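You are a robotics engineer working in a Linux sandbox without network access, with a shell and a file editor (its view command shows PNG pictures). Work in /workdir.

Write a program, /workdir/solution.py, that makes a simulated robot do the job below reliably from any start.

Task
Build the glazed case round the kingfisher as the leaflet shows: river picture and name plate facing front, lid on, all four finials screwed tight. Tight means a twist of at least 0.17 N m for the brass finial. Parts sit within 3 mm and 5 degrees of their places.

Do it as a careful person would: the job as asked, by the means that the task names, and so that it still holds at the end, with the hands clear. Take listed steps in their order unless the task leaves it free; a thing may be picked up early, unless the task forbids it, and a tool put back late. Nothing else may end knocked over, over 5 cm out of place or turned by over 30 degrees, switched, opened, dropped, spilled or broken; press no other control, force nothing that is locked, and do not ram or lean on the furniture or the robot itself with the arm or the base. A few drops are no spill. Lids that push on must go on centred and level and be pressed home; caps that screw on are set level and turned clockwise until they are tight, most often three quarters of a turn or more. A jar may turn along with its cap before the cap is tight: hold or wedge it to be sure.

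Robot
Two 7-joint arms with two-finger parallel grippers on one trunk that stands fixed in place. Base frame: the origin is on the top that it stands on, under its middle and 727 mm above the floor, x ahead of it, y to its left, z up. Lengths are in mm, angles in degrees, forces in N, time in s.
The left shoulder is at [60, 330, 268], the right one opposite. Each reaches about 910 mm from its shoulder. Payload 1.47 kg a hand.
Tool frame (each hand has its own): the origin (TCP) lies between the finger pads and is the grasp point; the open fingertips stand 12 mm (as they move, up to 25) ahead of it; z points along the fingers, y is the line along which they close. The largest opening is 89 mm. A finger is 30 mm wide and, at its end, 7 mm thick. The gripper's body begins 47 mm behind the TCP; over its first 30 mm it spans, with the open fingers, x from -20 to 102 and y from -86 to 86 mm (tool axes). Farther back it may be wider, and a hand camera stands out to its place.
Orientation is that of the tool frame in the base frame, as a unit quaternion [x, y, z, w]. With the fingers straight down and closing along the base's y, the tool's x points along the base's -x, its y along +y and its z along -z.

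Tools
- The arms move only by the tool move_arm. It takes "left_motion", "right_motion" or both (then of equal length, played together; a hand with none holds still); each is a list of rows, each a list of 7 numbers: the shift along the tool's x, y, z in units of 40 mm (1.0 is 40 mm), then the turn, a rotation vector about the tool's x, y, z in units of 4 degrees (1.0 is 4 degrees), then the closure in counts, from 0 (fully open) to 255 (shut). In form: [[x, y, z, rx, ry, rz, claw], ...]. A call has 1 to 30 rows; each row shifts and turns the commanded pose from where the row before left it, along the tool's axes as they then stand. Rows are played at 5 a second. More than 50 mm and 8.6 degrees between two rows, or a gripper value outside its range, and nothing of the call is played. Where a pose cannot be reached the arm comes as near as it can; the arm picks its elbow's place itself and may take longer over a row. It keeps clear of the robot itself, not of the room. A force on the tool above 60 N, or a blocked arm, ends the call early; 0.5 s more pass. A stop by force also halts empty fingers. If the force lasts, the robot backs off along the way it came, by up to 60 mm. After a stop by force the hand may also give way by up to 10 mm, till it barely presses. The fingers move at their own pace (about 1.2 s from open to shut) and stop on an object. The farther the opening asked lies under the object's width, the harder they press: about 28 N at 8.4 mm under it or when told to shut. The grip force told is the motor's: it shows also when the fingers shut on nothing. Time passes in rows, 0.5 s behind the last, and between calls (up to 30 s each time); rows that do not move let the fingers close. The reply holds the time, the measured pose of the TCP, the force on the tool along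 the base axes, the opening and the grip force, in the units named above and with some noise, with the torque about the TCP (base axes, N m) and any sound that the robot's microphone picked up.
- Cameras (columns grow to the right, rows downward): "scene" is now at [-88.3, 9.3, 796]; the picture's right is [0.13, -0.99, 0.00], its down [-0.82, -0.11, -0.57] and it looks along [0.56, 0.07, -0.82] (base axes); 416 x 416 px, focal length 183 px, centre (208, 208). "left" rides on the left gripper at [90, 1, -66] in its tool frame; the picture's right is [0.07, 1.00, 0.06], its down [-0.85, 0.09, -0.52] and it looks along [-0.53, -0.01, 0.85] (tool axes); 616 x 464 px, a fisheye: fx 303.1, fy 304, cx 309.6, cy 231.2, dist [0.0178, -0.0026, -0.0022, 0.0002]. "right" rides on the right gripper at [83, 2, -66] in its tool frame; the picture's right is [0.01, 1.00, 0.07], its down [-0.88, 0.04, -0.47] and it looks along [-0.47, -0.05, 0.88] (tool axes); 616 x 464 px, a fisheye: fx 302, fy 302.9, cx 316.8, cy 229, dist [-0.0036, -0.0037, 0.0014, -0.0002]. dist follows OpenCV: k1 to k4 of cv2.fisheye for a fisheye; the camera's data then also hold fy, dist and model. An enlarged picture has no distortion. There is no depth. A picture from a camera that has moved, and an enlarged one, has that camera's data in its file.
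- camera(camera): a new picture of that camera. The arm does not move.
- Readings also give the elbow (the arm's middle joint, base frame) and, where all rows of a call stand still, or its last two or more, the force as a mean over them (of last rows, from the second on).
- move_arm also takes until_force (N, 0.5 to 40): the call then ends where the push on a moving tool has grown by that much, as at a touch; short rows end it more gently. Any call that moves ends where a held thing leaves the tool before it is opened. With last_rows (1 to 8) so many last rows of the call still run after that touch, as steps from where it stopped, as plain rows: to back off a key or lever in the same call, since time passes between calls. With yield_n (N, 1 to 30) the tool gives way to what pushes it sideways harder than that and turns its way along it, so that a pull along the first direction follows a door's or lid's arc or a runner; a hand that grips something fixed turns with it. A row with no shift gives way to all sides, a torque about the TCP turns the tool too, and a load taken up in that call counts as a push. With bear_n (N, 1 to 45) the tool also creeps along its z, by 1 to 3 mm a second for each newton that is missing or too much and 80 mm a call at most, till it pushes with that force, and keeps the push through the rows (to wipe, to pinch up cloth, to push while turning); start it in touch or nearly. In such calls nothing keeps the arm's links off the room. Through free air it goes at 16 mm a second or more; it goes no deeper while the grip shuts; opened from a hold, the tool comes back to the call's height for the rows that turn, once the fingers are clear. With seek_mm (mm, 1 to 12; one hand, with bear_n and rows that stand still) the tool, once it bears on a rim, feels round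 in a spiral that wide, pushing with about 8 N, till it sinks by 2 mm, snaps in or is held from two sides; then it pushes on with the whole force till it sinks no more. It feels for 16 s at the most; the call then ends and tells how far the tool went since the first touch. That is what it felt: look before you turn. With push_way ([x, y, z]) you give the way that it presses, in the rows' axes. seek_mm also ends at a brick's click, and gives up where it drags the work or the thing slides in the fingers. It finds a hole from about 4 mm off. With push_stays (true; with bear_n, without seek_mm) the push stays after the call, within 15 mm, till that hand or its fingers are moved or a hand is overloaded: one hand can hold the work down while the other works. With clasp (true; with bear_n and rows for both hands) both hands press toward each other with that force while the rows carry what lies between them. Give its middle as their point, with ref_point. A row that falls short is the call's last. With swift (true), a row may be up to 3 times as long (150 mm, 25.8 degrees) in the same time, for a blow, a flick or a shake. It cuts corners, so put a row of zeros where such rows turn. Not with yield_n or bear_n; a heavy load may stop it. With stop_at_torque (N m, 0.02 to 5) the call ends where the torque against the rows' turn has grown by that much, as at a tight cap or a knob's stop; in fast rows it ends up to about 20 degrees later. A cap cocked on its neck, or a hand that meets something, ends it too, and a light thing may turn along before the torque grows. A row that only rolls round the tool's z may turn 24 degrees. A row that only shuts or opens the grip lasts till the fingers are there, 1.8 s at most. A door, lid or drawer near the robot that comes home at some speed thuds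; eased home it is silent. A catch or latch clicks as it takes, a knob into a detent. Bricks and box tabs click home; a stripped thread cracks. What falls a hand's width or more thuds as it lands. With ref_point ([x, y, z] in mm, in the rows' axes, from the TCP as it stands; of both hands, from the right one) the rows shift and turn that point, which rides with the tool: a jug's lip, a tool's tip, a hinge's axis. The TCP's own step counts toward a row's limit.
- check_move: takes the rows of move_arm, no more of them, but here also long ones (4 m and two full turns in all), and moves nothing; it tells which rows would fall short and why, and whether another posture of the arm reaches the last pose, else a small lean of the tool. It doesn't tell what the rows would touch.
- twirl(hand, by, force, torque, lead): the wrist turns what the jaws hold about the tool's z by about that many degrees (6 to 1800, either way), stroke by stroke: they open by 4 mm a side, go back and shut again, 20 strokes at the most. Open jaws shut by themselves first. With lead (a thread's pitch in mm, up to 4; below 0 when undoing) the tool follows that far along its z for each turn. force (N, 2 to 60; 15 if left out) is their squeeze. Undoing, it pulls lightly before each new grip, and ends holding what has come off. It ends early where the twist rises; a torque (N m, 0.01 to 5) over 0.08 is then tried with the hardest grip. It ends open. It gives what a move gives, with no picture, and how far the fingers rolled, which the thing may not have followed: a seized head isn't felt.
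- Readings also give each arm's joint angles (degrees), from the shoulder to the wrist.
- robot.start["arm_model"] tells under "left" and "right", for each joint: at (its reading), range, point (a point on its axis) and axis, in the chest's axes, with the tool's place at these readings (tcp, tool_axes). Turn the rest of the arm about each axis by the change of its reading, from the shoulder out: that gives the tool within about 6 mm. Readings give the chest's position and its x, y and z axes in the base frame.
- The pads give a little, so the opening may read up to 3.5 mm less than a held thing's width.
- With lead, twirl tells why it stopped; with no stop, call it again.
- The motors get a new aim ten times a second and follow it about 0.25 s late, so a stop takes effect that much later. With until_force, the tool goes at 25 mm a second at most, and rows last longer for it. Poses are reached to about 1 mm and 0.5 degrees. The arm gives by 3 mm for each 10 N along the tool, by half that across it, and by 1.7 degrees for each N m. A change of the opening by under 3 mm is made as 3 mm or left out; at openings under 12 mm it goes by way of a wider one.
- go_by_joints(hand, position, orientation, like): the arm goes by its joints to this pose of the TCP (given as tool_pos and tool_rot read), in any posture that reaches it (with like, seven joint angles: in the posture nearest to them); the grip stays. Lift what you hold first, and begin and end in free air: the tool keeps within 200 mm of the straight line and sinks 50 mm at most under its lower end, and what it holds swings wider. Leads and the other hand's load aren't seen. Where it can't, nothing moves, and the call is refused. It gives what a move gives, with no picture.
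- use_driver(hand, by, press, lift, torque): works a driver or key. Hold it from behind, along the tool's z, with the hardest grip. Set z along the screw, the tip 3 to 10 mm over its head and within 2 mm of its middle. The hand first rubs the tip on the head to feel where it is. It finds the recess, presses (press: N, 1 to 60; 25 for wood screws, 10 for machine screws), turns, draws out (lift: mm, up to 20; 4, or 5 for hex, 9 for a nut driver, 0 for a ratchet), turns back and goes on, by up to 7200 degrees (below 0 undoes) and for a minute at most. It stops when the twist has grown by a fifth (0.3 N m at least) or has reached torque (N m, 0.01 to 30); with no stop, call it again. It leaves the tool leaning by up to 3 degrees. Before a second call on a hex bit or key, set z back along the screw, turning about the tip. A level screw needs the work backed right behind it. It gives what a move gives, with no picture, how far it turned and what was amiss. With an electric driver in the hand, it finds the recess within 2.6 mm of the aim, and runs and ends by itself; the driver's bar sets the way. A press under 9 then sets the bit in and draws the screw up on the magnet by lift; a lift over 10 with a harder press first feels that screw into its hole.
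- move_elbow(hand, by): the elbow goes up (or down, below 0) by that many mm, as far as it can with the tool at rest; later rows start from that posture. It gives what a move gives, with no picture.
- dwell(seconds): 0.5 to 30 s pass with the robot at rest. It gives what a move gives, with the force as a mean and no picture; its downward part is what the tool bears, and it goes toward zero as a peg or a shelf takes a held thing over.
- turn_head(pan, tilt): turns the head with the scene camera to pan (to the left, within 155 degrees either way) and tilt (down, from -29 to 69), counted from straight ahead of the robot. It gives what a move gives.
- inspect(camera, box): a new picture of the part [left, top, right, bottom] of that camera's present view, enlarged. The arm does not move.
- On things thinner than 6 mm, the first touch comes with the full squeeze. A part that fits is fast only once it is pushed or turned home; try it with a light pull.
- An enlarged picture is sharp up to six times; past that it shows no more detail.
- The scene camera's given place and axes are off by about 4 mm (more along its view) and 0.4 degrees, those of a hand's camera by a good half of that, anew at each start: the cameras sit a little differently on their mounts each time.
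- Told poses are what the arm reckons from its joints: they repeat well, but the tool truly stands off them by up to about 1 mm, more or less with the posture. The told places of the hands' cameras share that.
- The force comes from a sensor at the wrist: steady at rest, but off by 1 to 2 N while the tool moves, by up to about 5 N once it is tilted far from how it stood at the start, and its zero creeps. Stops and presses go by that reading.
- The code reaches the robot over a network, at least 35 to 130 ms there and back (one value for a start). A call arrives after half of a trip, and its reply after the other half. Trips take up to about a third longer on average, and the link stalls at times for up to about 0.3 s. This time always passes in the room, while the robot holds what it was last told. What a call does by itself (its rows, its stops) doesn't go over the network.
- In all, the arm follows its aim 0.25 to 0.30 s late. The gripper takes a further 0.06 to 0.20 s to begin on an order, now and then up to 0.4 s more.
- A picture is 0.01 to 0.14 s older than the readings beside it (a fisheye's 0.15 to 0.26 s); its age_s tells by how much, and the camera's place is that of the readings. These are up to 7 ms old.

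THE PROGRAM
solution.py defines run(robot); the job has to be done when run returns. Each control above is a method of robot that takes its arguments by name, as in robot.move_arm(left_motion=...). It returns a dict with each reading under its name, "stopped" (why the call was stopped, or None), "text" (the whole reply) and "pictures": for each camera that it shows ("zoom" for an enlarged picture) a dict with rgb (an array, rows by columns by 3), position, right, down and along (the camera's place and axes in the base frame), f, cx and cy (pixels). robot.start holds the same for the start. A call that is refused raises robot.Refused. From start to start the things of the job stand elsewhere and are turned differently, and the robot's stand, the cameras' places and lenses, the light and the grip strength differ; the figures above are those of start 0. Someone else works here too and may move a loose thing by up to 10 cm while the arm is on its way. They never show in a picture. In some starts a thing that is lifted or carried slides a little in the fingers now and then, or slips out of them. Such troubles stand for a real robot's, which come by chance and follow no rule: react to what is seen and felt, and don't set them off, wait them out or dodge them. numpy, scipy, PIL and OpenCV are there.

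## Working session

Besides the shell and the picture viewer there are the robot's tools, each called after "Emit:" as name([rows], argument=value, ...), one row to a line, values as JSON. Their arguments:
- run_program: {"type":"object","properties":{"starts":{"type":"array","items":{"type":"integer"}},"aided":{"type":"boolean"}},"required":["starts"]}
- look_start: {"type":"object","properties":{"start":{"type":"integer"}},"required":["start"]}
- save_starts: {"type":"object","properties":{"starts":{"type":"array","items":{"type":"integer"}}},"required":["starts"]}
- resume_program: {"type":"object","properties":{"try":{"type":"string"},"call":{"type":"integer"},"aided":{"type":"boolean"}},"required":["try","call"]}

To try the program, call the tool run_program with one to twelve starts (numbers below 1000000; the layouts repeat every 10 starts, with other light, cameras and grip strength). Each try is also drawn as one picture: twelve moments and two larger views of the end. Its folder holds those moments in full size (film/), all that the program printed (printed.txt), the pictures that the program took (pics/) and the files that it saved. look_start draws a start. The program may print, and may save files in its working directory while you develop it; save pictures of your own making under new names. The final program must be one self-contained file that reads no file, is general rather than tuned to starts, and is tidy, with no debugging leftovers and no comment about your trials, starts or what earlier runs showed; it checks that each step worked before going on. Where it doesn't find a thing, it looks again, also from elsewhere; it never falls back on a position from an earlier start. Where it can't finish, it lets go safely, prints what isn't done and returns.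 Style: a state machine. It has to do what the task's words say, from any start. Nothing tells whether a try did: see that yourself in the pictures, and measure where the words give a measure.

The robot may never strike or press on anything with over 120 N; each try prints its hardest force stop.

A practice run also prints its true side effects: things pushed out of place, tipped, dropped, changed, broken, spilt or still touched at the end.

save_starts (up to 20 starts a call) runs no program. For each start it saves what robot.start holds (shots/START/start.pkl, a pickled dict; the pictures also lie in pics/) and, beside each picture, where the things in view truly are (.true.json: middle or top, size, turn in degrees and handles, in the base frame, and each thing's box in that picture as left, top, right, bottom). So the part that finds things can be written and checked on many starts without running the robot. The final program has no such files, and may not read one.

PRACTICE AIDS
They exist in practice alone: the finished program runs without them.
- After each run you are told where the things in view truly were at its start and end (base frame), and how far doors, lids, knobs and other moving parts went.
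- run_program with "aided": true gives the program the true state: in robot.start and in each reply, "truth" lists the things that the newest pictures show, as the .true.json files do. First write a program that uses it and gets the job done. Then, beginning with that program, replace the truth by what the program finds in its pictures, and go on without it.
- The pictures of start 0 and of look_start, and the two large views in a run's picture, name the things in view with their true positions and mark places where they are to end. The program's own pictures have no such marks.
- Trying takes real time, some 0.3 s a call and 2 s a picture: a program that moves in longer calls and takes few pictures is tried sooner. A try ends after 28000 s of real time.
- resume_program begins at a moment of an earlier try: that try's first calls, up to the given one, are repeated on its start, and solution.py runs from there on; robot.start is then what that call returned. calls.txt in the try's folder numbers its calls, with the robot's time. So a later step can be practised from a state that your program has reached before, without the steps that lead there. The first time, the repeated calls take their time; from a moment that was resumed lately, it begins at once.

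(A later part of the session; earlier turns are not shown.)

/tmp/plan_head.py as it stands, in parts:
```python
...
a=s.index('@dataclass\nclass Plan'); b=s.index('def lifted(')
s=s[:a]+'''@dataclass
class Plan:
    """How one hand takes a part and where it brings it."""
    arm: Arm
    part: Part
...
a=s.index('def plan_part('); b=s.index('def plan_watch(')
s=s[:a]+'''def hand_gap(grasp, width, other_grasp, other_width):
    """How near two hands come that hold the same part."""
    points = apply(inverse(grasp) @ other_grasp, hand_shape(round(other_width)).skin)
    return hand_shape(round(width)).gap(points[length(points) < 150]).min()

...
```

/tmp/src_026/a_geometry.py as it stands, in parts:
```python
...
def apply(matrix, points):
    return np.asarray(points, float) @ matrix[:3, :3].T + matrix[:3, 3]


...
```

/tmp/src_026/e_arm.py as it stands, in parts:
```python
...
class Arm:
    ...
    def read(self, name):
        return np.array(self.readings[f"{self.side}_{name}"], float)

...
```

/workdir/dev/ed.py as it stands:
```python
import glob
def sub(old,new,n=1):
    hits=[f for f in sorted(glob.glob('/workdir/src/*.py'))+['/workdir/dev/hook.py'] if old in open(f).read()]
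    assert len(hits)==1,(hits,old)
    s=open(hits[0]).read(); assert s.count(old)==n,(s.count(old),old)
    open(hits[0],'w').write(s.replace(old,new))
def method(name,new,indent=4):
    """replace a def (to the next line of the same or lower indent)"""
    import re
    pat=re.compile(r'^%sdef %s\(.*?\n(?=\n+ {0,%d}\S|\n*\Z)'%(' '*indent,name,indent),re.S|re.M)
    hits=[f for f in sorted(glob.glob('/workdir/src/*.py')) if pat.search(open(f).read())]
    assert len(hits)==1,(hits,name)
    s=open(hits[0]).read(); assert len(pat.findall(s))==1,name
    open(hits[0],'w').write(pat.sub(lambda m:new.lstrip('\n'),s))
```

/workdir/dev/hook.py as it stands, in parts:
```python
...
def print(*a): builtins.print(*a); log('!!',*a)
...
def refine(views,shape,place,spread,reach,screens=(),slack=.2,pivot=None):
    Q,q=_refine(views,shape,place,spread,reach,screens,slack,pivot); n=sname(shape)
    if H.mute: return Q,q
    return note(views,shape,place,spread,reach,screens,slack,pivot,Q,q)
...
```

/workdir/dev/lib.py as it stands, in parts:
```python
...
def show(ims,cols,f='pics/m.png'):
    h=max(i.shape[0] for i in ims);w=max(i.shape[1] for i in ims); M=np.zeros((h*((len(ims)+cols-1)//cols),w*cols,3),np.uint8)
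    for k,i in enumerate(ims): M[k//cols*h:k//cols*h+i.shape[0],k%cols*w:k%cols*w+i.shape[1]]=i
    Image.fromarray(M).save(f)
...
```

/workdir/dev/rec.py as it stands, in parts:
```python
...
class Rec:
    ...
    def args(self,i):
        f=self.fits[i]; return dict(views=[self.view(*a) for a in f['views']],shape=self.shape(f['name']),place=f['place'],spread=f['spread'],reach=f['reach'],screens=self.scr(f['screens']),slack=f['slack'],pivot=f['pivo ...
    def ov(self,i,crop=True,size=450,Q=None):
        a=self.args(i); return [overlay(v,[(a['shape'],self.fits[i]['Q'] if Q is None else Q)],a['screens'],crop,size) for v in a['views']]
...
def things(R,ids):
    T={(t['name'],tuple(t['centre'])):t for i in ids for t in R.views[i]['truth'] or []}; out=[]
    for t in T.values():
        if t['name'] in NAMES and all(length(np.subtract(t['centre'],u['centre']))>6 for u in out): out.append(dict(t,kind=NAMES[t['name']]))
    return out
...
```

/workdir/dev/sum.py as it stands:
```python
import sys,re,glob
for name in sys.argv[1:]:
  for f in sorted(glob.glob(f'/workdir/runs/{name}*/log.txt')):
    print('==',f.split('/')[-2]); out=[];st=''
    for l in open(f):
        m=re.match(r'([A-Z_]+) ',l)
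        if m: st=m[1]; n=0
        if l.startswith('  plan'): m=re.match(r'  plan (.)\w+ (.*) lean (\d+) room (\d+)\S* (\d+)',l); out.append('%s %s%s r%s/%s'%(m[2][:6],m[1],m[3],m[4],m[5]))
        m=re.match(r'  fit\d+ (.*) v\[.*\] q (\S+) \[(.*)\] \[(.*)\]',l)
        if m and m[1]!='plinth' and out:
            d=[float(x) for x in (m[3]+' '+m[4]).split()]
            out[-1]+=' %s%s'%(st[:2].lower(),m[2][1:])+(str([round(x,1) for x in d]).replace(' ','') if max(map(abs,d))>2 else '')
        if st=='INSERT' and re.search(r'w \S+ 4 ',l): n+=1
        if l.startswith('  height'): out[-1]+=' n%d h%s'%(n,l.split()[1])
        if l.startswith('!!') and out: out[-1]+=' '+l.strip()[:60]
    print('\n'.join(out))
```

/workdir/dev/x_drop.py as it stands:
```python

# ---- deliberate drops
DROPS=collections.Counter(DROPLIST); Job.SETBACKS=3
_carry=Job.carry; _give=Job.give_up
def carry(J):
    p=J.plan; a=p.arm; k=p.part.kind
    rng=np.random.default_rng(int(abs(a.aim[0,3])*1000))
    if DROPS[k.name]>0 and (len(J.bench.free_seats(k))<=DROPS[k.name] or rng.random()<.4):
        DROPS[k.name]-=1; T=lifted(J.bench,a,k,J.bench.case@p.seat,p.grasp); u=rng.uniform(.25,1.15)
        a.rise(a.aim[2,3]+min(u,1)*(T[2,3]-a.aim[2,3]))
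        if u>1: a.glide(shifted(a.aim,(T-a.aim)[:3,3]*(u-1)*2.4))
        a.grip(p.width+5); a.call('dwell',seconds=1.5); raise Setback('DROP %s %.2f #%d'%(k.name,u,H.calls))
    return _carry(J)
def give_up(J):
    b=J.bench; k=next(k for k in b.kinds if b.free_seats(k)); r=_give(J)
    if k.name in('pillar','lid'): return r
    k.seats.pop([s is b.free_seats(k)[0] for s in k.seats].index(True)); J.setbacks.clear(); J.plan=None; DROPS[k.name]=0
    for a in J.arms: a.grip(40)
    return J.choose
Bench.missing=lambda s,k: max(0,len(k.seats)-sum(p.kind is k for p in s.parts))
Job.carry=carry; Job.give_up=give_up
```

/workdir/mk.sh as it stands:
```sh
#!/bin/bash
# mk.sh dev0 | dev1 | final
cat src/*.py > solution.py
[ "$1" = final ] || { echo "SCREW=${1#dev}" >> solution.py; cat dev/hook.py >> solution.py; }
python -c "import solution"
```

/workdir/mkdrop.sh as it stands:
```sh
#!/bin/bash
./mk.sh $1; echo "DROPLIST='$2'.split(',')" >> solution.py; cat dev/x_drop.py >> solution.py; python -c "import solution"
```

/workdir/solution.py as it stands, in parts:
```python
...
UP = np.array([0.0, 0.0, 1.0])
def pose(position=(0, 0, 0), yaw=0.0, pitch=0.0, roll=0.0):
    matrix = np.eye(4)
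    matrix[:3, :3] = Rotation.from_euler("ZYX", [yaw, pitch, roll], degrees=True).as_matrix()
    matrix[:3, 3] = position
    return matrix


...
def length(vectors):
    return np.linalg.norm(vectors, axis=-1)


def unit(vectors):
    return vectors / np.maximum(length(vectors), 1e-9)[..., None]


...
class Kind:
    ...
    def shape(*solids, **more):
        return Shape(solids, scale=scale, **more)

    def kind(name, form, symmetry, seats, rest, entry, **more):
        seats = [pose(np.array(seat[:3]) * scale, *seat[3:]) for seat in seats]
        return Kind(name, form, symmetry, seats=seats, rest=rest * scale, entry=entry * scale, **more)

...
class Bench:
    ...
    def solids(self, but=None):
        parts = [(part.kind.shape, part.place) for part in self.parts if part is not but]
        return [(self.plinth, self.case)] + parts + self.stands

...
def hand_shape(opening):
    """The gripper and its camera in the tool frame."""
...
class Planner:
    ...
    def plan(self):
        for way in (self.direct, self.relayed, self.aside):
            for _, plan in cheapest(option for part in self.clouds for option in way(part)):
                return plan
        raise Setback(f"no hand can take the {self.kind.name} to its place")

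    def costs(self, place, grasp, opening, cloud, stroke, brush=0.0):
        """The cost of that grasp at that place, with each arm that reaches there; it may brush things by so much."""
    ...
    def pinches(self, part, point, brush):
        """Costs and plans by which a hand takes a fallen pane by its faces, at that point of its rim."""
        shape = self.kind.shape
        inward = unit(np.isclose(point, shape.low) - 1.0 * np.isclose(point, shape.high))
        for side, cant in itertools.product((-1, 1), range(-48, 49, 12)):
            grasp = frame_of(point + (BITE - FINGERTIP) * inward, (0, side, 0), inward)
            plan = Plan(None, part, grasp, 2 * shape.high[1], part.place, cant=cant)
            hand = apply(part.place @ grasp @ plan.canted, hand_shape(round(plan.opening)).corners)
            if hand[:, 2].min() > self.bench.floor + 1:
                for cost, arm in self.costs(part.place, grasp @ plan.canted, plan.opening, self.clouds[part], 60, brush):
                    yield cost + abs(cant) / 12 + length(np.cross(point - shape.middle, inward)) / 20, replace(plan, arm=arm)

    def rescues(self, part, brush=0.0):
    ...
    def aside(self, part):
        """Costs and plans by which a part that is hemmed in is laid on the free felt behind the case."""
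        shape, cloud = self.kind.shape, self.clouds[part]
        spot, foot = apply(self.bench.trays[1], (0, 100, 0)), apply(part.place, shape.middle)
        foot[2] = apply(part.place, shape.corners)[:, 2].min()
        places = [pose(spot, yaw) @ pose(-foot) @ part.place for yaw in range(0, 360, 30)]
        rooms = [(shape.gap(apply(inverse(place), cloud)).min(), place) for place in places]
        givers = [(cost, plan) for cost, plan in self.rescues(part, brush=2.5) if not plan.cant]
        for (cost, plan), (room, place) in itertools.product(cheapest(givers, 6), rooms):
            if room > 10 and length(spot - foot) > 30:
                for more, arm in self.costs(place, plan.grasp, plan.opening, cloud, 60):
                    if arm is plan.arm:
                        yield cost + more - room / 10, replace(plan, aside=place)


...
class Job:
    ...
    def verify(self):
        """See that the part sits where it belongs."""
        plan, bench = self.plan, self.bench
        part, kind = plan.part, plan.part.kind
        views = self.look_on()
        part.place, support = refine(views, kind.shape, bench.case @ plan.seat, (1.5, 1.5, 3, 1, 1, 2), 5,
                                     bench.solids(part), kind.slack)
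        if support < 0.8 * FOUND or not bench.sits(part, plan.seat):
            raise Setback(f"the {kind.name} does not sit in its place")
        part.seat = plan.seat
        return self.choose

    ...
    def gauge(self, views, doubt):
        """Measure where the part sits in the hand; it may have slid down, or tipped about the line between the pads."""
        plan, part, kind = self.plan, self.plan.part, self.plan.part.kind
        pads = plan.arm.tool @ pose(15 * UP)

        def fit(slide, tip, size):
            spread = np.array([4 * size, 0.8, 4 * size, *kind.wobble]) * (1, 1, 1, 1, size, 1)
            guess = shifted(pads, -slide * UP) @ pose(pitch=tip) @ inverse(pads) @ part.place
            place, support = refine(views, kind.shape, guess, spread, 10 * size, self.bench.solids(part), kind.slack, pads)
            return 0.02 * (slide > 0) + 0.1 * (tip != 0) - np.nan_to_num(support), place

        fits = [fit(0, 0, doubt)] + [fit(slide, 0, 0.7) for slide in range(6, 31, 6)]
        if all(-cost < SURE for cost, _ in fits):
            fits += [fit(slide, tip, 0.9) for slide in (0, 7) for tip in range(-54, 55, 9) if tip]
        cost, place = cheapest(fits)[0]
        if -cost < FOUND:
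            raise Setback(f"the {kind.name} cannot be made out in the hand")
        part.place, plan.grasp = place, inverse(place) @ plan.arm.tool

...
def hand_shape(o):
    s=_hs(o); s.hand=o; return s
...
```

```bash
cat /tmp/p1.txt; cut -c1-10 /tmp/p0.txt
```

```text
40 99s nam r0 20 y-70>-, peb l12 17 y-65>37, ree l24 19 y-65>37, kin l12 20 y-66>37, pil l0 12, pil l0 17, pil r0 10 y-43>37, pil r0 20 y-54>37, bac r0 20, wid r0 17, nar l0 20, nar r0 20, lid l0 20, fin l0 20, fin l0 20, fin l0 20, fin l0 20
41 74s nam r36 20 y-73>-, peb l12 14 y-67>38, ree l24 20 y-67>38, kin l12 20 y-67>38, pil r0 17, pil r0 20, pil r0 18 y-57>38, pil r0 20 y-44>38, bac r0 20, wid r0 17, nar r12 20, nar r12 20, lid l0 20, fin l0 20, fin l0 20, fin l0 13, fin l12 18
43 94s nam r36 17 y-72>-, peb l12 14 y-67>38, ree l24 20 y-67>38, kin l12 20 y-67>38, pil r0 13, pil r0 20, pil r0 18 y-62>38, pil r0 20 y-62>38, bac r0 17, wid r0 20, nar r12 20, nar r12 20, lid l0 20, fin l0 20, fin l12 19, fin l0 15, fin l0 20
49 115s nam r0 14 y-70>-, peb l12 19 y-65>37, ree l24 20 y-65>37, kin l12 20 y-65>37, pil l0 20, pil l0 18 y-56>-, pil r12 20, pil r0 20 y-59>37, bac r12 20, wid l0 20, nar l0 20, nar r0 20, lid l0 20, fin l0 20, fin l0 20, fin l0 20, fin l12 12
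57 99s nam r36 20 y-70>-, peb l12 20 y-65>37, ree l24 20 y-65>37, kin l12 20 y-65>37, pil r0 13, pil r0 20, pil r12 14 y-56>37, pil r0 20 y-65>37, bac r0 16, wid r0 20, nar r12 20, nar l0 20, lid l0 20, fin l0 20, fin l0 15, fin l0 16, fin l0 20
58 86s nam l0 17 y-69>-, peb l12 19 y-64>37, ree l24 19 y-64>37, kin l12 20 y-65>37, pil r0 16, pil r0 20 y-55>37, pil r0 20 y-63>-, pil r0 20, bac r0 15, wid r0 20, nar r12 20, nar r12 20, lid l0 20, fin l0 20, fin l0 17, fin l0 20, fin l12 14
40 95s nam
41 71s nam
43 88s nam
49 109s na
57 95s nam
58 82s nam
```

```bash
kill -- -$(cat /tmp/bash_jobs.1000/bc92cb34aaf5/pid); cd /workdir; diff <(sed 's/ [0-9]*s / /' /tmp/p0.txt) <(sed 's/ [0-9]*s / /' /tmp/p1.txt); ./mkdrop.sh dev1 "finial,finial,finial"
```

```text
(no output)
```

Emit:
run_program(starts=[63,65,41,57], aided=true)

```text
start 63: the program ran to its end; ended at 2176 s after 1384 calls; force stops 0; side effects: none; picture: runs/027_start63/film.png
truly, at the start (base frame, mm): case plinth middle [456.0, 20.0, 88.0], turned 39.0 degrees; grooved pillar middle [342.0, -144.0, 64.0], turned -153.0 degrees; grooved pillar middle [287.0, -189.0, 64.0], turned -102.0 degrees; grooved pillar middle [322.0, -98.0, 64.0], turned -154.0 degrees; grooved pillar middle [275.0, -111.0, 64.0], turned 77.0 degrees; painted backdrop middle [239.0, -32.0, 66.0], turned 39.0 degrees; narrow pane middle [124.0, -126.0, 66.0], turned 39.0 degrees; narrow pane middle [173.0, -186.0, 66.0], turned 39.0 degrees; wide pane middle [164.0, -1.0, 66.0], turned 39.0 degrees; kingfisher middle [630.0, 87.0, 63.0], turned 39.0 degrees; reed tuft middle [701.0, 144.0, 52.0], turned -152.0 degrees; river pebble middle [752.0, 187.0, 18.0], turned 150.0 degrees; kingfisher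 name plate middle [230.0, -248.0, 18.0], turned -141.0 degrees; case lid middle [572.0, 286.0, 22.0], turned 39.0 degrees; brass finial middle [553.0, 151.0, 12.0], turned 114.0 degrees; brass finial middle [630.0, 176.0, 12.0], turned -147.0 degrees
truly, at the end (base frame, mm): case plinth middle [455.0, 22.0, 88.0], turned 40.0 degrees; grooved pillar middle [420.0, -63.0, 95.0], turned -142.0 degrees; grooved pillar middle [356.0, 14.0, 95.0], turned -50.0 degrees; grooved pillar middle [545.0, 41.0, 95.0], turned 129.0 degrees; grooved pillar middle [481.0, 118.0, 95.0], turned 130.0 degrees; painted backdrop middle [419.0, 66.0, 97.0], turned 40.0 degrees; narrow pane middle [514.0, 80.0, 97.0], turned -51.0 degrees; narrow pane middle [388.0, -24.0, 97.0], turned 130.0 degrees; wide pane middle [482.0, -11.0, 97.0], turned 40.0 degrees; kingfisher middle [449.0, 26.0, 82.0], turned 39.0 degrees; reed tuft middle [477.0, 76.0, 75.0], turned -42.0 degrees; river pebble middle [427.0, -7.0, 41.0], turned -1.0 degrees; kingfisher name plate middle [497.0, -29.0, 41.0], turned 40.0 degrees; case lid middle [450.0, 28.0, 175.0], turned 39.0 degrees; brass finial middle [356.0, 14.0, 181.0], turned 170.0 degrees; brass finial middle [481.0, 118.0, 181.0], turned -120.0 degrees
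carry: DROP finial 1.01 #742
carry: DROP finial 1.10 #906
carry: DROP finial 0.33 #1070
The case is built and all four finials are tight.
sim 2176 real 4262

start 65: the program ran to its end; ended at 2355 s after 1540 calls; force stops 0; side effects: none; picture: runs/027_start65/film.png
truly, at the start (base frame, mm): case plinth middle [436.0, 48.0, 91.0], turned 46.0 degrees; grooved pillar middle [362.0, -121.0, 67.0], turned -127.0 degrees; grooved pillar middle [306.0, -137.0, 67.0], turned -112.0 degrees; grooved pillar middle [316.0, -80.0, 67.0], turned 62.0 degrees; grooved pillar middle [266.0, -110.0, 67.0], turned -71.0 degrees; painted backdrop middle [233.0, -27.0, 69.0], turned 46.0 degrees; narrow pane middle [132.0, -130.0, 69.0], turned 46.0 degrees; narrow pane middle [186.0, -182.0, 69.0], turned 46.0 degrees; wide pane middle [157.0, -5.0, 69.0], turned 46.0 degrees; kingfisher middle [597.0, 131.0, 66.0], turned 46.0 degrees; reed tuft middle [658.0, 195.0, 56.0], turned -90.0 degrees; river pebble middle [704.0, 242.0, 23.0], turned 55.0 degrees; kingfisher name plate middle [248.0, -235.0, 23.0], turned -134.0 degrees; case lid middle [519.0, 317.0, 27.0], turned 46.0 degrees; brass finial middle [544.0, 177.0, 17.0], turned -32.0 degrees; brass finial middle [563.0, 208.0, 17.0], turned 5.0 degrees
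truly, at the end (base frame, mm): case plinth middle [435.0, 47.0, 91.0], turned 45.0 degrees; grooved pillar middle [341.0, 31.0, 98.0], turned -46.0 degrees; grooved pillar middle [520.0, 74.0, 98.0], turned -44.0 degrees; grooved pillar middle [452.0, 143.0, 98.0], turned 44.0 degrees; grooved pillar middle [408.0, -37.0, 98.0], turned -45.0 degrees; painted backdrop middle [397.0, 86.0, 100.0], turned 45.0 degrees; narrow pane middle [486.0, 108.0, 100.0], turned -45.0 degrees; narrow pane middle [375.0, -3.0, 100.0], turned -45.0 degrees; wide pane middle [464.0, 19.0, 100.0], turned 45.0 degrees; kingfisher middle [429.0, 51.0, 85.0], turned 45.0 degrees; reed tuft middle [452.0, 103.0, 78.0], turned 90.0 degrees; river pebble middle [411.0, 17.0, 46.0], turned 9.0 degrees; kingfisher name plate middle [481.0, 2.0, 45.0], turned 45.0 degrees; case lid middle [430.0, 53.0, 175.0], turned 44.0 degrees; brass finial middle [408.0, -37.0, 181.0], turned -97.0 degrees; brass finial middle [520.0, 74.0, 181.0], turned -49.0 degrees
verify: the narrow pane does not sit in its place
carry: DROP finial 1.02 #858
carry: DROP finial 0.91 #1022
carry: DROP finial 0.87 #1186
The case is built and all four finials are tight.
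sim 2355 real 4768

start 41: the program ran to its end; ended at 2258 s after 1668 calls; force stops 0; side effects: none; picture: runs/027_start41/film.png
truly, at the start (base frame, mm): case plinth middle [451.0, -5.0, 92.0], turned 37.0 degrees; grooved pillar middle [331.0, -140.0, 67.0], turned 130.0 degrees; grooved pillar middle [302.0, -178.0, 67.0], turned -144.0 degrees; grooved pillar middle [291.0, -109.0, 67.0], turned 124.0 degrees; grooved pillar middle [248.0, -163.0, 67.0], turned -15.0 degrees; painted backdrop middle [159.0, -13.0, 69.0], turned 37.0 degrees; narrow pane middle [114.0, -137.0, 69.0], turned 37.0 degrees; narrow pane middle [160.0, -198.0, 69.0], turned 37.0 degrees; wide pane middle [232.0, -48.0, 69.0], turned 37.0 degrees; kingfisher middle [629.0, 54.0, 66.0], turned 37.0 degrees; reed tuft middle [701.0, 109.0, 56.0], turned -52.0 degrees; river pebble middle [755.0, 149.0, 22.0], turned -162.0 degrees; kingfisher name plate middle [214.0, -263.0, 21.0], turned -145.0 degrees; case lid middle [579.0, 256.0, 26.0], turned 37.0 degrees; brass finial middle [584.0, 98.0, 16.0], turned -129.0 degrees; brass finial middle [611.0, 125.0, 16.0], turned -34.0 degrees
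truly, at the end (base frame, mm): case plinth middle [451.0, -3.0, 92.0], turned 37.0 degrees; grooved pillar middle [352.0, -7.0, 99.0], turned -143.0 degrees; grooved pillar middle [411.0, -86.0, 99.0], turned -143.0 degrees; grooved pillar middle [482.0, 91.0, 99.0], turned 39.0 degrees; grooved pillar middle [542.0, 12.0, 99.0], turned 38.0 degrees; painted backdrop middle [417.0, 42.0, 101.0], turned 37.0 degrees; narrow pane middle [512.0, 52.0, 101.0], turned 126.0 degrees; narrow pane middle [382.0, -47.0, 101.0], turned 126.0 degrees; wide pane middle [476.0, -37.0, 101.0], turned 37.0 degrees; kingfisher middle [445.0, 1.0, 85.0], turned 37.0 degrees; reed tuft middle [476.0, 50.0, 78.0], turned 58.0 degrees; river pebble middle [421.0, -31.0, 45.0], turned 41.0 degrees; kingfisher name plate middle [490.0, -56.0, 44.0], turned 37.0 degrees; case lid middle [447.0, 3.0, 179.0], turned 37.0 degrees; brass finial middle [411.0, -86.0, 184.0], turned -85.0 degrees; brass finial middle [352.0, -6.0, 184.0], turned 3.0 degrees
carry: DROP finial 1.01 #664
carry: DROP finial 0.49 #827
carry: DROP finial 0.50 #1083
approach: the finial is not where it was
pick: the arm fell short
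recover: the arm fell short
The case is built and all four finials are tight.
sim 2258 real 4482

start 57: the program ran to its end; ended at 2258 s after 1485 calls; force stops 0; side effects: none; picture: runs/027_start57/film.png
truly, at the start (base frame, mm): case plinth middle [445.0, 30.0, 90.0], turned 44.0 degrees; grooved pillar middle [356.0, -125.0, 67.0], turned -136.0 degrees; grooved pillar middle [331.0, -162.0, 67.0], turned 99.0 degrees; grooved pillar middle [310.0, -99.0, 67.0], turned -125.0 degrees; grooved pillar middle [271.0, -124.0, 67.0], turned 16.0 degrees; painted backdrop middle [240.0, -39.0, 68.0], turned 44.0 degrees; narrow pane middle [138.0, -140.0, 68.0], turned 44.0 degrees; narrow pane middle [190.0, -193.0, 68.0], turned 44.0 degrees; wide pane middle [165.0, -16.0, 68.0], turned 44.0 degrees; kingfisher middle [608.0, 109.0, 65.0], turned 44.0 degrees; reed tuft middle [671.0, 170.0, 55.0], turned 32.0 degrees; river pebble middle [718.0, 216.0, 23.0], turned 31.0 degrees; kingfisher name plate middle [250.0, -248.0, 22.0], turned -136.0 degrees; case lid middle [535.0, 296.0, 26.0], turned 44.0 degrees; brass finial middle [559.0, 163.0, 17.0], turned 159.0 degrees; brass finial middle [602.0, 188.0, 17.0], turned -10.0 degrees
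truly, at the end (base frame, mm): case plinth middle [442.0, 34.0, 90.0], turned 45.0 degrees; grooved pillar middle [415.0, -51.0, 97.0], turned -135.0 degrees; grooved pillar middle [347.0, 19.0, 97.0], turned 135.0 degrees; grooved pillar middle [527.0, 61.0, 97.0], turned -46.0 degrees; grooved pillar middle [459.0, 129.0, 97.0], turned 43.0 degrees; painted backdrop middle [403.0, 74.0, 99.0], turned 45.0 degrees; narrow pane middle [493.0, 95.0, 99.0], turned -45.0 degrees; narrow pane middle [382.0, -16.0, 99.0], turned -46.0 degrees; wide pane middle [471.0, 5.0, 99.0], turned 45.0 degrees; kingfisher middle [435.0, 38.0, 84.0], turned 44.0 degrees; reed tuft middle [458.0, 89.0, 77.0], turned -155.0 degrees; river pebble middle [417.0, 3.0, 45.0], turned -8.0 degrees; kingfisher name plate middle [487.0, -11.0, 44.0], turned 44.0 degrees; case lid middle [438.0, 39.0, 175.0], turned 45.0 degrees; brass finial middle [527.0, 60.0, 180.0], turned 170.0 degrees; brass finial middle [459.0, 129.0, 180.0], turned -9.0 degrees
approach: the finial is not where it was
carry: DROP finial 0.39 #847
carry: DROP finial 0.80 #1011
carry: DROP finial 1.14 #1176
The case is built and all four finials are tight.
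sim 2258 real 4353
```

```bash
cd /workdir; python dev/sum.py 027 | grep -E "==|finial|!!|narrow" | cut -c1-260; for s in 63 65 41 57; do grep -A1 "^SURVEY" runs/027_start$s/log.txt | grep "fin" | tail -n +2 | cut -c1-200; done
```

```text
== 027_start41
narrow r12 r20/18 ap.96[-0.3,2.3,0.0,-1.2,0.0,0.5] ap.89 al.71 al.65 n0 h0.2 ve.95
narrow r24 r20/13 ap.95[0.8,2.5,-0.0,-1.6,0.0,0.1] ap.82 al.78[-2.2,0.2,1.5,-0.1,-0.1,-0.0] al.70 n0 h0.1 ve.84
finial l0 r20/15 ap.94 ap.89 !! carry: DROP finial 1.01 #664
finial l0 r20/15 ap.95 ap.89 !! carry: DROP finial 0.49 #827
finial l0 r20/15 ap.95 ap.90 al.53 al.56 n1 h5.8 ve.69
finial l12 r20/15 ap.97 ap.91 al.63 al.61 n1 h5.6 ve.67
finial l0 r12/15 ap.93 ap.89 !! carry: DROP finial 0.50 #1083
finial l12 r16/15 ap.91 ap.08 !! approach: the finial is not where it was
finial l12 r8/15 ap.91 ap.89 al.55 al.59 n1 h5.7 ve.65
finial r93 r3/20 ap.85 ap.86 !! pick: the arm fell short !! recover: the arm fell short
finial l119 r3/20 ap.82 ap.84 ha.86 ha.82 al.59 al.67 n1 h6.2 ve.73 !! The case is built and all four finials are tight. !! sim 2258 real 4482
== 027_start57
narrow r12 r20/17 ap.92[0.1,2.7,0.0,-1.5,0.0,0.1] ap.97 al.72 al.71 n0 h-0.0 ve.91
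narrow l0 r20/20 ap.77[0.2,0.7,-0.0,0.4,0.1,-3.3] ap.78 al.64 al.70 n0 h0.4 ve.95
finial l0 r20/15 ap.97 ap.06 !! approach: the finial is not where it was
finial l0 r16/15 ap.94 ap.92 al.63 al.63 n1 h5.7 ve.66
finial l0 r16/15 ap.92 ap.95 !! carry: DROP finial 0.39 #847
finial l0 r20/15 ap.95 ap.90 !! carry: DROP finial 0.80 #1011
finial l0 r20/15 ap.96 ap.92 !! carry: DROP finial 1.14 #1176
finial l24 r13/15 ap.94 ap.92 al.47 al.55 n1 h6.0 ve.67
finial l12 r10/15 ap.94 ap.90 al.62 al.58 n1 h5.6 ve.65
finial l121 r20/20 ap.80 ap.95 ha.85 ha.82 al.61 al.62 n1 h6.1 ve.69 !! The case is built and all four finials are tight. !! sim 2258 real 4353
== 027_start63
narrow r12 r20/18 ap.91[0.3,2.3,-0.0,-1.5,0.0,0.1] ap.85 al.63[-2.2,0.7,0.8,0.4,0.2,-0.3] al.69 n0 h-0.3 ve.90
narrow r12 r20/18 ap.95[0.6,2.9,-0.0,-1.7,0.0,0.0] ap.87 al.80[-3.0,0.3,1.7,0.1,0.1,-0.1] al.71 n0 h-0.2 ve.87
finial l0 r20/15 ap.89 ap.90 al.60 al.63 n3 h6.1 ve.67
finial l12 r18/15 ap.94 ap.88 !! carry: DROP finial 1.01 #742
finial l0 r15/15 ap.93 ap.92 !! carry: DROP finial 1.10 #906
finial l12 r15/15 ap.93 ap.91 !! carry: DROP finial 0.33 #1070
finial l12 r9/15 ap.94 ap.88 al.59 al.57 n1 h6.2 ve.66
finial l0 r20/15 ap.94 ap.91 al.63 al.56 n1 h5.8 ve.63
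finial l147 r6/20 ap.92 ap.85 ha.79 ha.76 al.64 al.59 n1 h5.9 ve.67 !! The case is built and all four finials are tight. !! sim 2176 real 4262
== 027_start65
narrow l0 r20/20 ap.96[0.1,2.4,0.0,-1.5,-0.0,0.2] ap.92 al.64[-2.6,-0.2,1.2,0.0,-0.3,0.3] al.69 n0 h-0.2 ve.86[-0.1,-0.8,3.4,0.1,-0.1,0.3] !! verify: the narrow pane does not sit in its place
narrow l0 r17/20 ap.99 ap.94 al.69[4.7,-0.0,-0.1,0.0,0.0,-0.0] al.69 n0 h-0.1 ve.91
narrow r12 r20/17 ap.97 ap.94 al.85 al.87 n0 h0.3 ve.89
finial l0 r20/15 ap.96 ap.91 !! carry: DROP finial 1.02 #858
finial l0 r20/15 ap.93 ap.91 !! carry: DROP finial 0.91 #1022
finial l0 r20/15 ap.94 ap.92 !! carry: DROP finial 0.87 #1186
finial l0 r20/15 ap.94 ap.93 al.59 al.61 n3 h6.7 ve.70
finial l0 r11/15 ap.96 ap.92 al.62 al.62 n1 h6.8 ve.71
finial l0 r15/15 ap.97 ap.94 al.60 al.56 n1 h7.0 ve.69
finial l121 r20/20 ap.86 ap.94 ha.85 ha.85 al.64 al.64 n1 h6.9 ve.69 !! The case is built and all four finials are tight. !! sim 2355 real 4768
   [('fin', 321, 5, 1, 0), ('fin', 284, -15, 1, 1), ('fin', 154, 23, 0, 0)]
   [('fin', 285, -14, 0, 0), ('fin', 154, 23, 0, 0), ('fin', 259, -6, 0, 0)]
   [('fin', 285, -15, 0, 1), ('fin', 258, -6, 0, 0), ('fin', 139, -3, 16, 120)]
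   [('lid', 251, 121, 8, 0), ('nar', -339, 9, 5, 5), ('fin', 324, 13, 0, 0), ('fin', 204, 13, 0, 0), ('fin', 262, 9, 0, 0), ('fin', 168, 5, 0, 1), ('nar', 83, 3, 34, 2)]
   [('fin', 203, 14, 0, 0), ('fin', 262, 10, 0, 0), ('fin', 167, 5, 0, 1), ('fin', 304, 38, 16, 121)]
   [('fin', 204, 13, 0, 0), ('fin', 168, 5, 0, 1), ('fin', 304, 37, 16, 121), ('fin', 262, 10, 0, 0)]
   [('fin', 204, 14, 0, 1), ('fin', 168, 6, 0, 1), ('fin', 304, 38, 15, 121), ('fin', 262, 11, 0, 0)]
   [('fin', 286, -10, 0, 0), ('fin', 206, 0, 0, 0), ('fin', 168, -4, 0, 1), ('fin', 416, 6, 0, 1)]
   [('fin', 206, 0, 0, 0), ('fin', 168, -5, 0, 0), ('fin', 416, 7, 0, 0), ('fin', 286, -10, 0, 0)]
   [('fin', 167, -6, 0, 0), ('fin', 238, -41, 16, 120)]
   [('fin', 238, -40, 16, 120), ('fin', 150, -78, 0, 0)]
   [('fin', 238, -40, 15, 119)]
   [('fin', 223, -3, 0, 1), ('fin', 275, -12, 0, 1), ('fin', 333, -6, 0, 1), ('fin', 134, 54, -1, 1)]
   [('fin', 274, -18, 0, 1), ('fin', 133, 50, 0, 1), ('fin', 358, 10, 16, 120)]
   [('fin', 133, 51, -1, 1), ('fin', 358, 10, 15, 120), ('fin', 274, -18, 0, 0)]
   [('fin', 133, 51, -1, 1), ('fin', 358, 10, 15, 121), ('fin', 146, -28, 0, 0)]
```

```bash
cd /workdir && grep -B12 -A3 "does not sit" runs/027_start65/log.txt | cut -c1-200; grep -B14 -A8 "pick: the arm fell short" runs/027_start41/log.txt | cut -c1-260
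```

```text
PRESS narrow pane #571 t 700 real 1262
    #572 l move P [ 78.7  -3.  152.1] F [-1.  -0.7  3.9] w 2.9 6 
  height -0.2
RELEASE narrow pane #572 t 704 real 1277
    #573 l move P [ 78.6  -3.  152. ] F [-0.6 -0.3  0.3] w 14.8  
    #574 l move P [ 78.7  -1.7 169.7] F [-0.2 -0.2 -0.1] w 14.8  
    #575 l move P [ 78.8  -1.7 290.4] F [-0.6  0.  -0.2] w 14.8  
VERIFY narrow pane #575 t 709 real 1285
  fit150 plinth v[140, 141, 142] q 0.77 [0.  0.  0.3] [-0. -0. -0.]
  fit151 plinth v[140] q 0.75 [-0.1  0.  -0.3] [ 0.1 -0.  -0.1]
  fit152 plinth v[141, 142] q 0.84 [-0.4 -0.   0.6] [-0.  0.  0.]
  fit153 narrow pane v[140, 141, 142] q 0.86 [-0.1 -0.8  3.4] [ 0.1 -0.1  0.3]
!! verify: the narrow pane does not sit in its place
RECOVER narrow pane #579 t 710 real 1289
WAKE  #579 t 710 real 1289
    #580 l move P [ 78.4  -2.  315.4] F [-0.4 -0.5  0. ] w 14.8  
  fit232 plinth v[251, 252, 253] q 0.77 [-0.6 -0.3  0.1] [ 0.  -0.1 -0.4]
  fit233 plinth v[251] q 0.83 [-0.1  0.   0.1] [-0.  -0.1 -0.1]
  fit234 plinth v[252, 253] q 0.75 [-0.4 -0.2  0.3] [ 0.  -0.1  0.1]
  fit235 finial v[251, 252, 253] q 0.65 [0.2 0.2 0.4] [-0.3  0.9  0.3]
CHOOSE  #1436 t 1885 real 3748
  plan right finial lean 93 room 3.5 20.0 [-81.2  49.7 167.8] RELAY
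APPROACH finial #1436 t 1885 real 3754
    #1438 r move P [-285.6 -249.5  353.5] F [ 0.7 -1.4  0.2] w 31.9  
  fit236 finial v[254] q 0.85 [-0.4  0.1  0.1] [-0.6 -0.2  0.4]
    #1442 r move P [232.5 -40.9  64.4] F [ 0.7 -0.9  0.1] w 31.9 10 
  fit237 finial v[255] q 0.86 [ 0.3 -0.   0.1] [-0.2 -0.1  0.3]
    #1445 r move P [232.6 -40.8  64.2] F [ 0.6 -1.   0.1] w 31.9 10 
PICK finial #1445 t 1910 real 3776
    #1446 r move P [240.6 -40.4  51.2] F [ 0.4 -1.  -0.2] w 31.9 6 
!! pick: the arm fell short
RECOVER finial #1446 t 1912 real 3779
    #1447 r move P [232.7 -39.5  51.9] F [ 0.2 -1.1  0. ] w 31.9  
!! recover: the arm fell short
RECOVER finial #1447 t 1913 real 3783
    #1448 r move P [232.5 -39.4  72.7] F [ 0.5 -1.  -0.1] w 31.9  
WAKE  #1448 t 1914 real 3787
    #1449 r move P [233.4 -38.4 317.8] F [ 0.6 -1.1  0. ] w 31.9  
SURVEY  #1450 t 1919 real 3791
```

```bash
cd /workdir && cat > /tmp/t.py <<'EOF'
exec(open('dev/rec.py').read())
R=Rec('027_start65'); a=R.args(153)
print(refine(**dict(a,spread=(1,1,.5,.5,.5,1),reach=1.9))[1])
show(R.ov(153,size=480)+R.ov(153,size=480,Q=a['place']),3)
print([t for t in things(R,[140,141,142]) if t['kind']=='narrow pane'], apply(a['place'],a['shape'].middle))
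EOF
python /tmp/t.py
```

```text
0.8885607094912085
[{'name': 'narrow pane', 'centre': [486.0, 109.0, 100.0], 'size': [83.0, 3.0, 120.0], 'yaw': -44.0, 'tilt': 0, 'foot_top_z': [40.0, 160.0], 'kind': 'narrow pane'}, {'name': 'narrow pane', 'centre': [185.0, -181.0, 69.0], 'size': [83.0, 3.0, 120.0], 'yaw': 46.0, 'tilt': 5, 'foot_top_z': [9.0, 129.0], 'kind': 'narrow pane'}] [485.81 110.13  99.3 ]
```

View /workdir/pics/m.png

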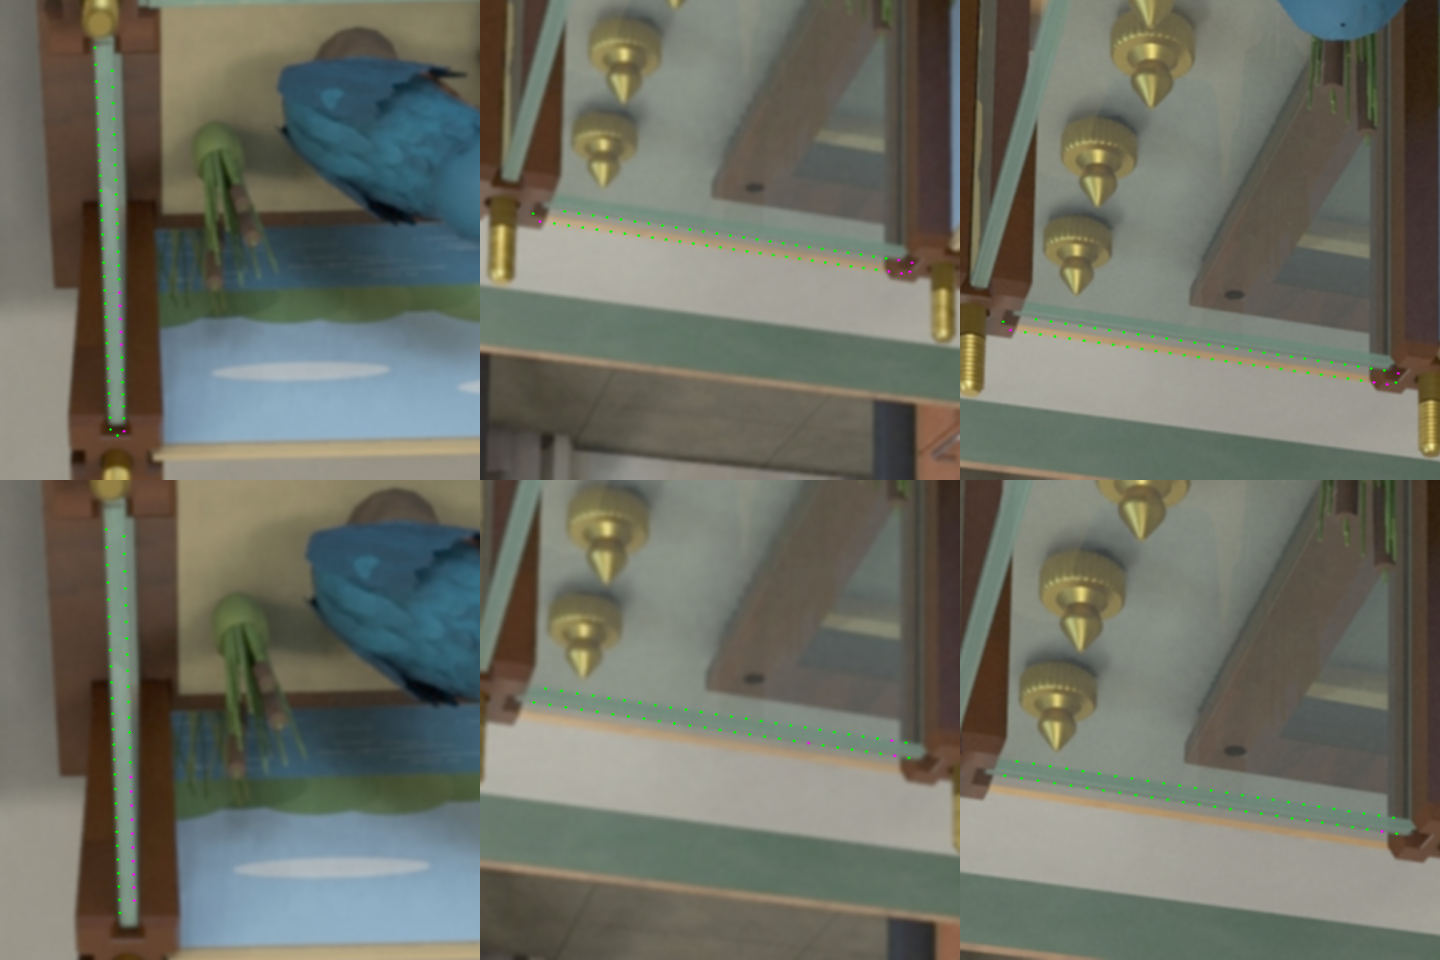

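```bash
cd /workdir && cat > /tmp/e.py <<'EOF'
exec(open('dev/ed.py').read())
sub('''        part.place, support = refine(views, kind.shape, bench.case @ plan.seat, (1.5, 1.5, 3, 1, 1, 2), 5,
                                     bench.solids(part), kind.slack)
''','''        near, far = (refine(views, kind.shape, bench.case @ plan.seat, np.multiply(reach / 10, (3, 3, 6, 2, 2, 4)),
                            reach, bench.solids(part), kind.slack) for reach in (1.9, 5))
        part.place, support = far if far[1] > near[1] + 0.05 else near
''')
sub('''            hand = apply(part.place @ grasp @ plan.canted, hand_shape(round(plan.opening)).corners)
            if hand[:, 2].min() > self.bench.floor + 1:
                for cost, arm in self.costs(part.place, grasp @ plan.canted, plan.opening, self.clouds[part], 60, brush):
                    yield cost + abs(cant) / 12 + length(np.cross(point - shape.middle, inward)) / 20, replace(plan, arm=arm)
''','''            hand = apply(part.place @ grasp @ plan.canted, hand_shape(round(plan.opening)).corners)
            if hand[:, 2].min() > self.bench.floor + 1:
                for cost, arm in self.costs(part.place, grasp @ plan.canted, plan.opening, cloud, 60, brush):
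                    yield cost + abs(cant) / 12 + off_centre / 20, replace(plan, arm=arm)
''')
sub('''        shape = self.kind.shape
        inward = unit(np.isclose(point, shape.low) - 1.0 * np.isclose(point, shape.high))
''','''        shape, cloud = self.kind.shape, self.clouds[part]
        inward = unit(np.isclose(point, shape.low) - 1.0 * np.isclose(point, shape.high))
        off_centre = length(np.cross(point - shape.middle, inward))
''')
sub('''            place, support = refine(views, kind.shape, guess, spread, 10 * size, self.bench.solids(part), kind.slack, pads)
''','''            place, support = refine(views, kind.shape, guess, spread, 10 * size, screens, kind.slack, pads)
''')
sub('''        pads = plan.arm.tool @ pose(15 * UP)
''','''        pads, screens = plan.arm.tool @ pose(15 * UP), self.bench.solids(part)
''')
import re
for f in glob.glob('src/*.py'):
    s=open(f).read().strip('\n'); s=re.sub(r'\n{4,}','\n\n\n',s); open(f,'w').write(s+('\n' if 'g_job' in f else '\n\n\n'))
EOF
python /tmp/e.py && ./mk.sh final && awk 'length>120{print FILENAME": "FNR}' solution.py; cat > dev/unused.py <<'EOF'
import ast,re,collections
s=open('solution.py').read(); t=ast.parse(s); words=collections.Counter(re.findall(r'[A-Za-z_]\w*',s))
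for n in ast.walk(t):
    if isinstance(n,(ast.FunctionDef,ast.ClassDef)) and words[n.name]<2: print('unused',n.name)
    if isinstance(n,(ast.Import,ast.ImportFrom)):
        for a in n.names:
            if words[a.asname or a.name]<2: print('import',a.name)
    if isinstance(n,ast.FunctionDef):
        st={x.id for x in ast.walk(n) if isinstance(x,ast.Name) and isinstance(x.ctx,ast.Store)}|{a.arg for a in n.args.args}; ld={x.id for x in ast.walk(n) if isinstance(x,ast.Name) and isinstance(x.ctx,ast.Load)}
        if st-ld-{'_','self'}: print(n.name,st-ld)
ld={x.id for x in ast.walk(t) if isinstance(x,ast.Name) and isinstance(x.ctx,ast.Load)}; at={x.attr for x in ast.walk(t) if isinstance(x,ast.Attribute) and isinstance(x.ctx,ast.Load)}
for n in t.body:
    if isinstance(n,ast.Assign): print(*[x.id for x in ast.walk(n.targets[0]) if isinstance(x,ast.Name) and x.id not in ld],end='')
    if isinstance(n,ast.FunctionDef) and n.name not in ld: print('fn',n.name)
    if isinstance(n,ast.ClassDef):
        for m in n.body:
            k=m.name if isinstance(m,ast.FunctionDef) else m.target.id if isinstance(m,ast.AnnAssign) else None
            if k and k not in at and k!='__init__': print('attr',n.name,k)
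EOF
python dev/unused.py; wc solution.py; ./mk.sh dev1; cp -r src /tmp/src_028
```

```text
 1885 11915 97934 solution.py
```

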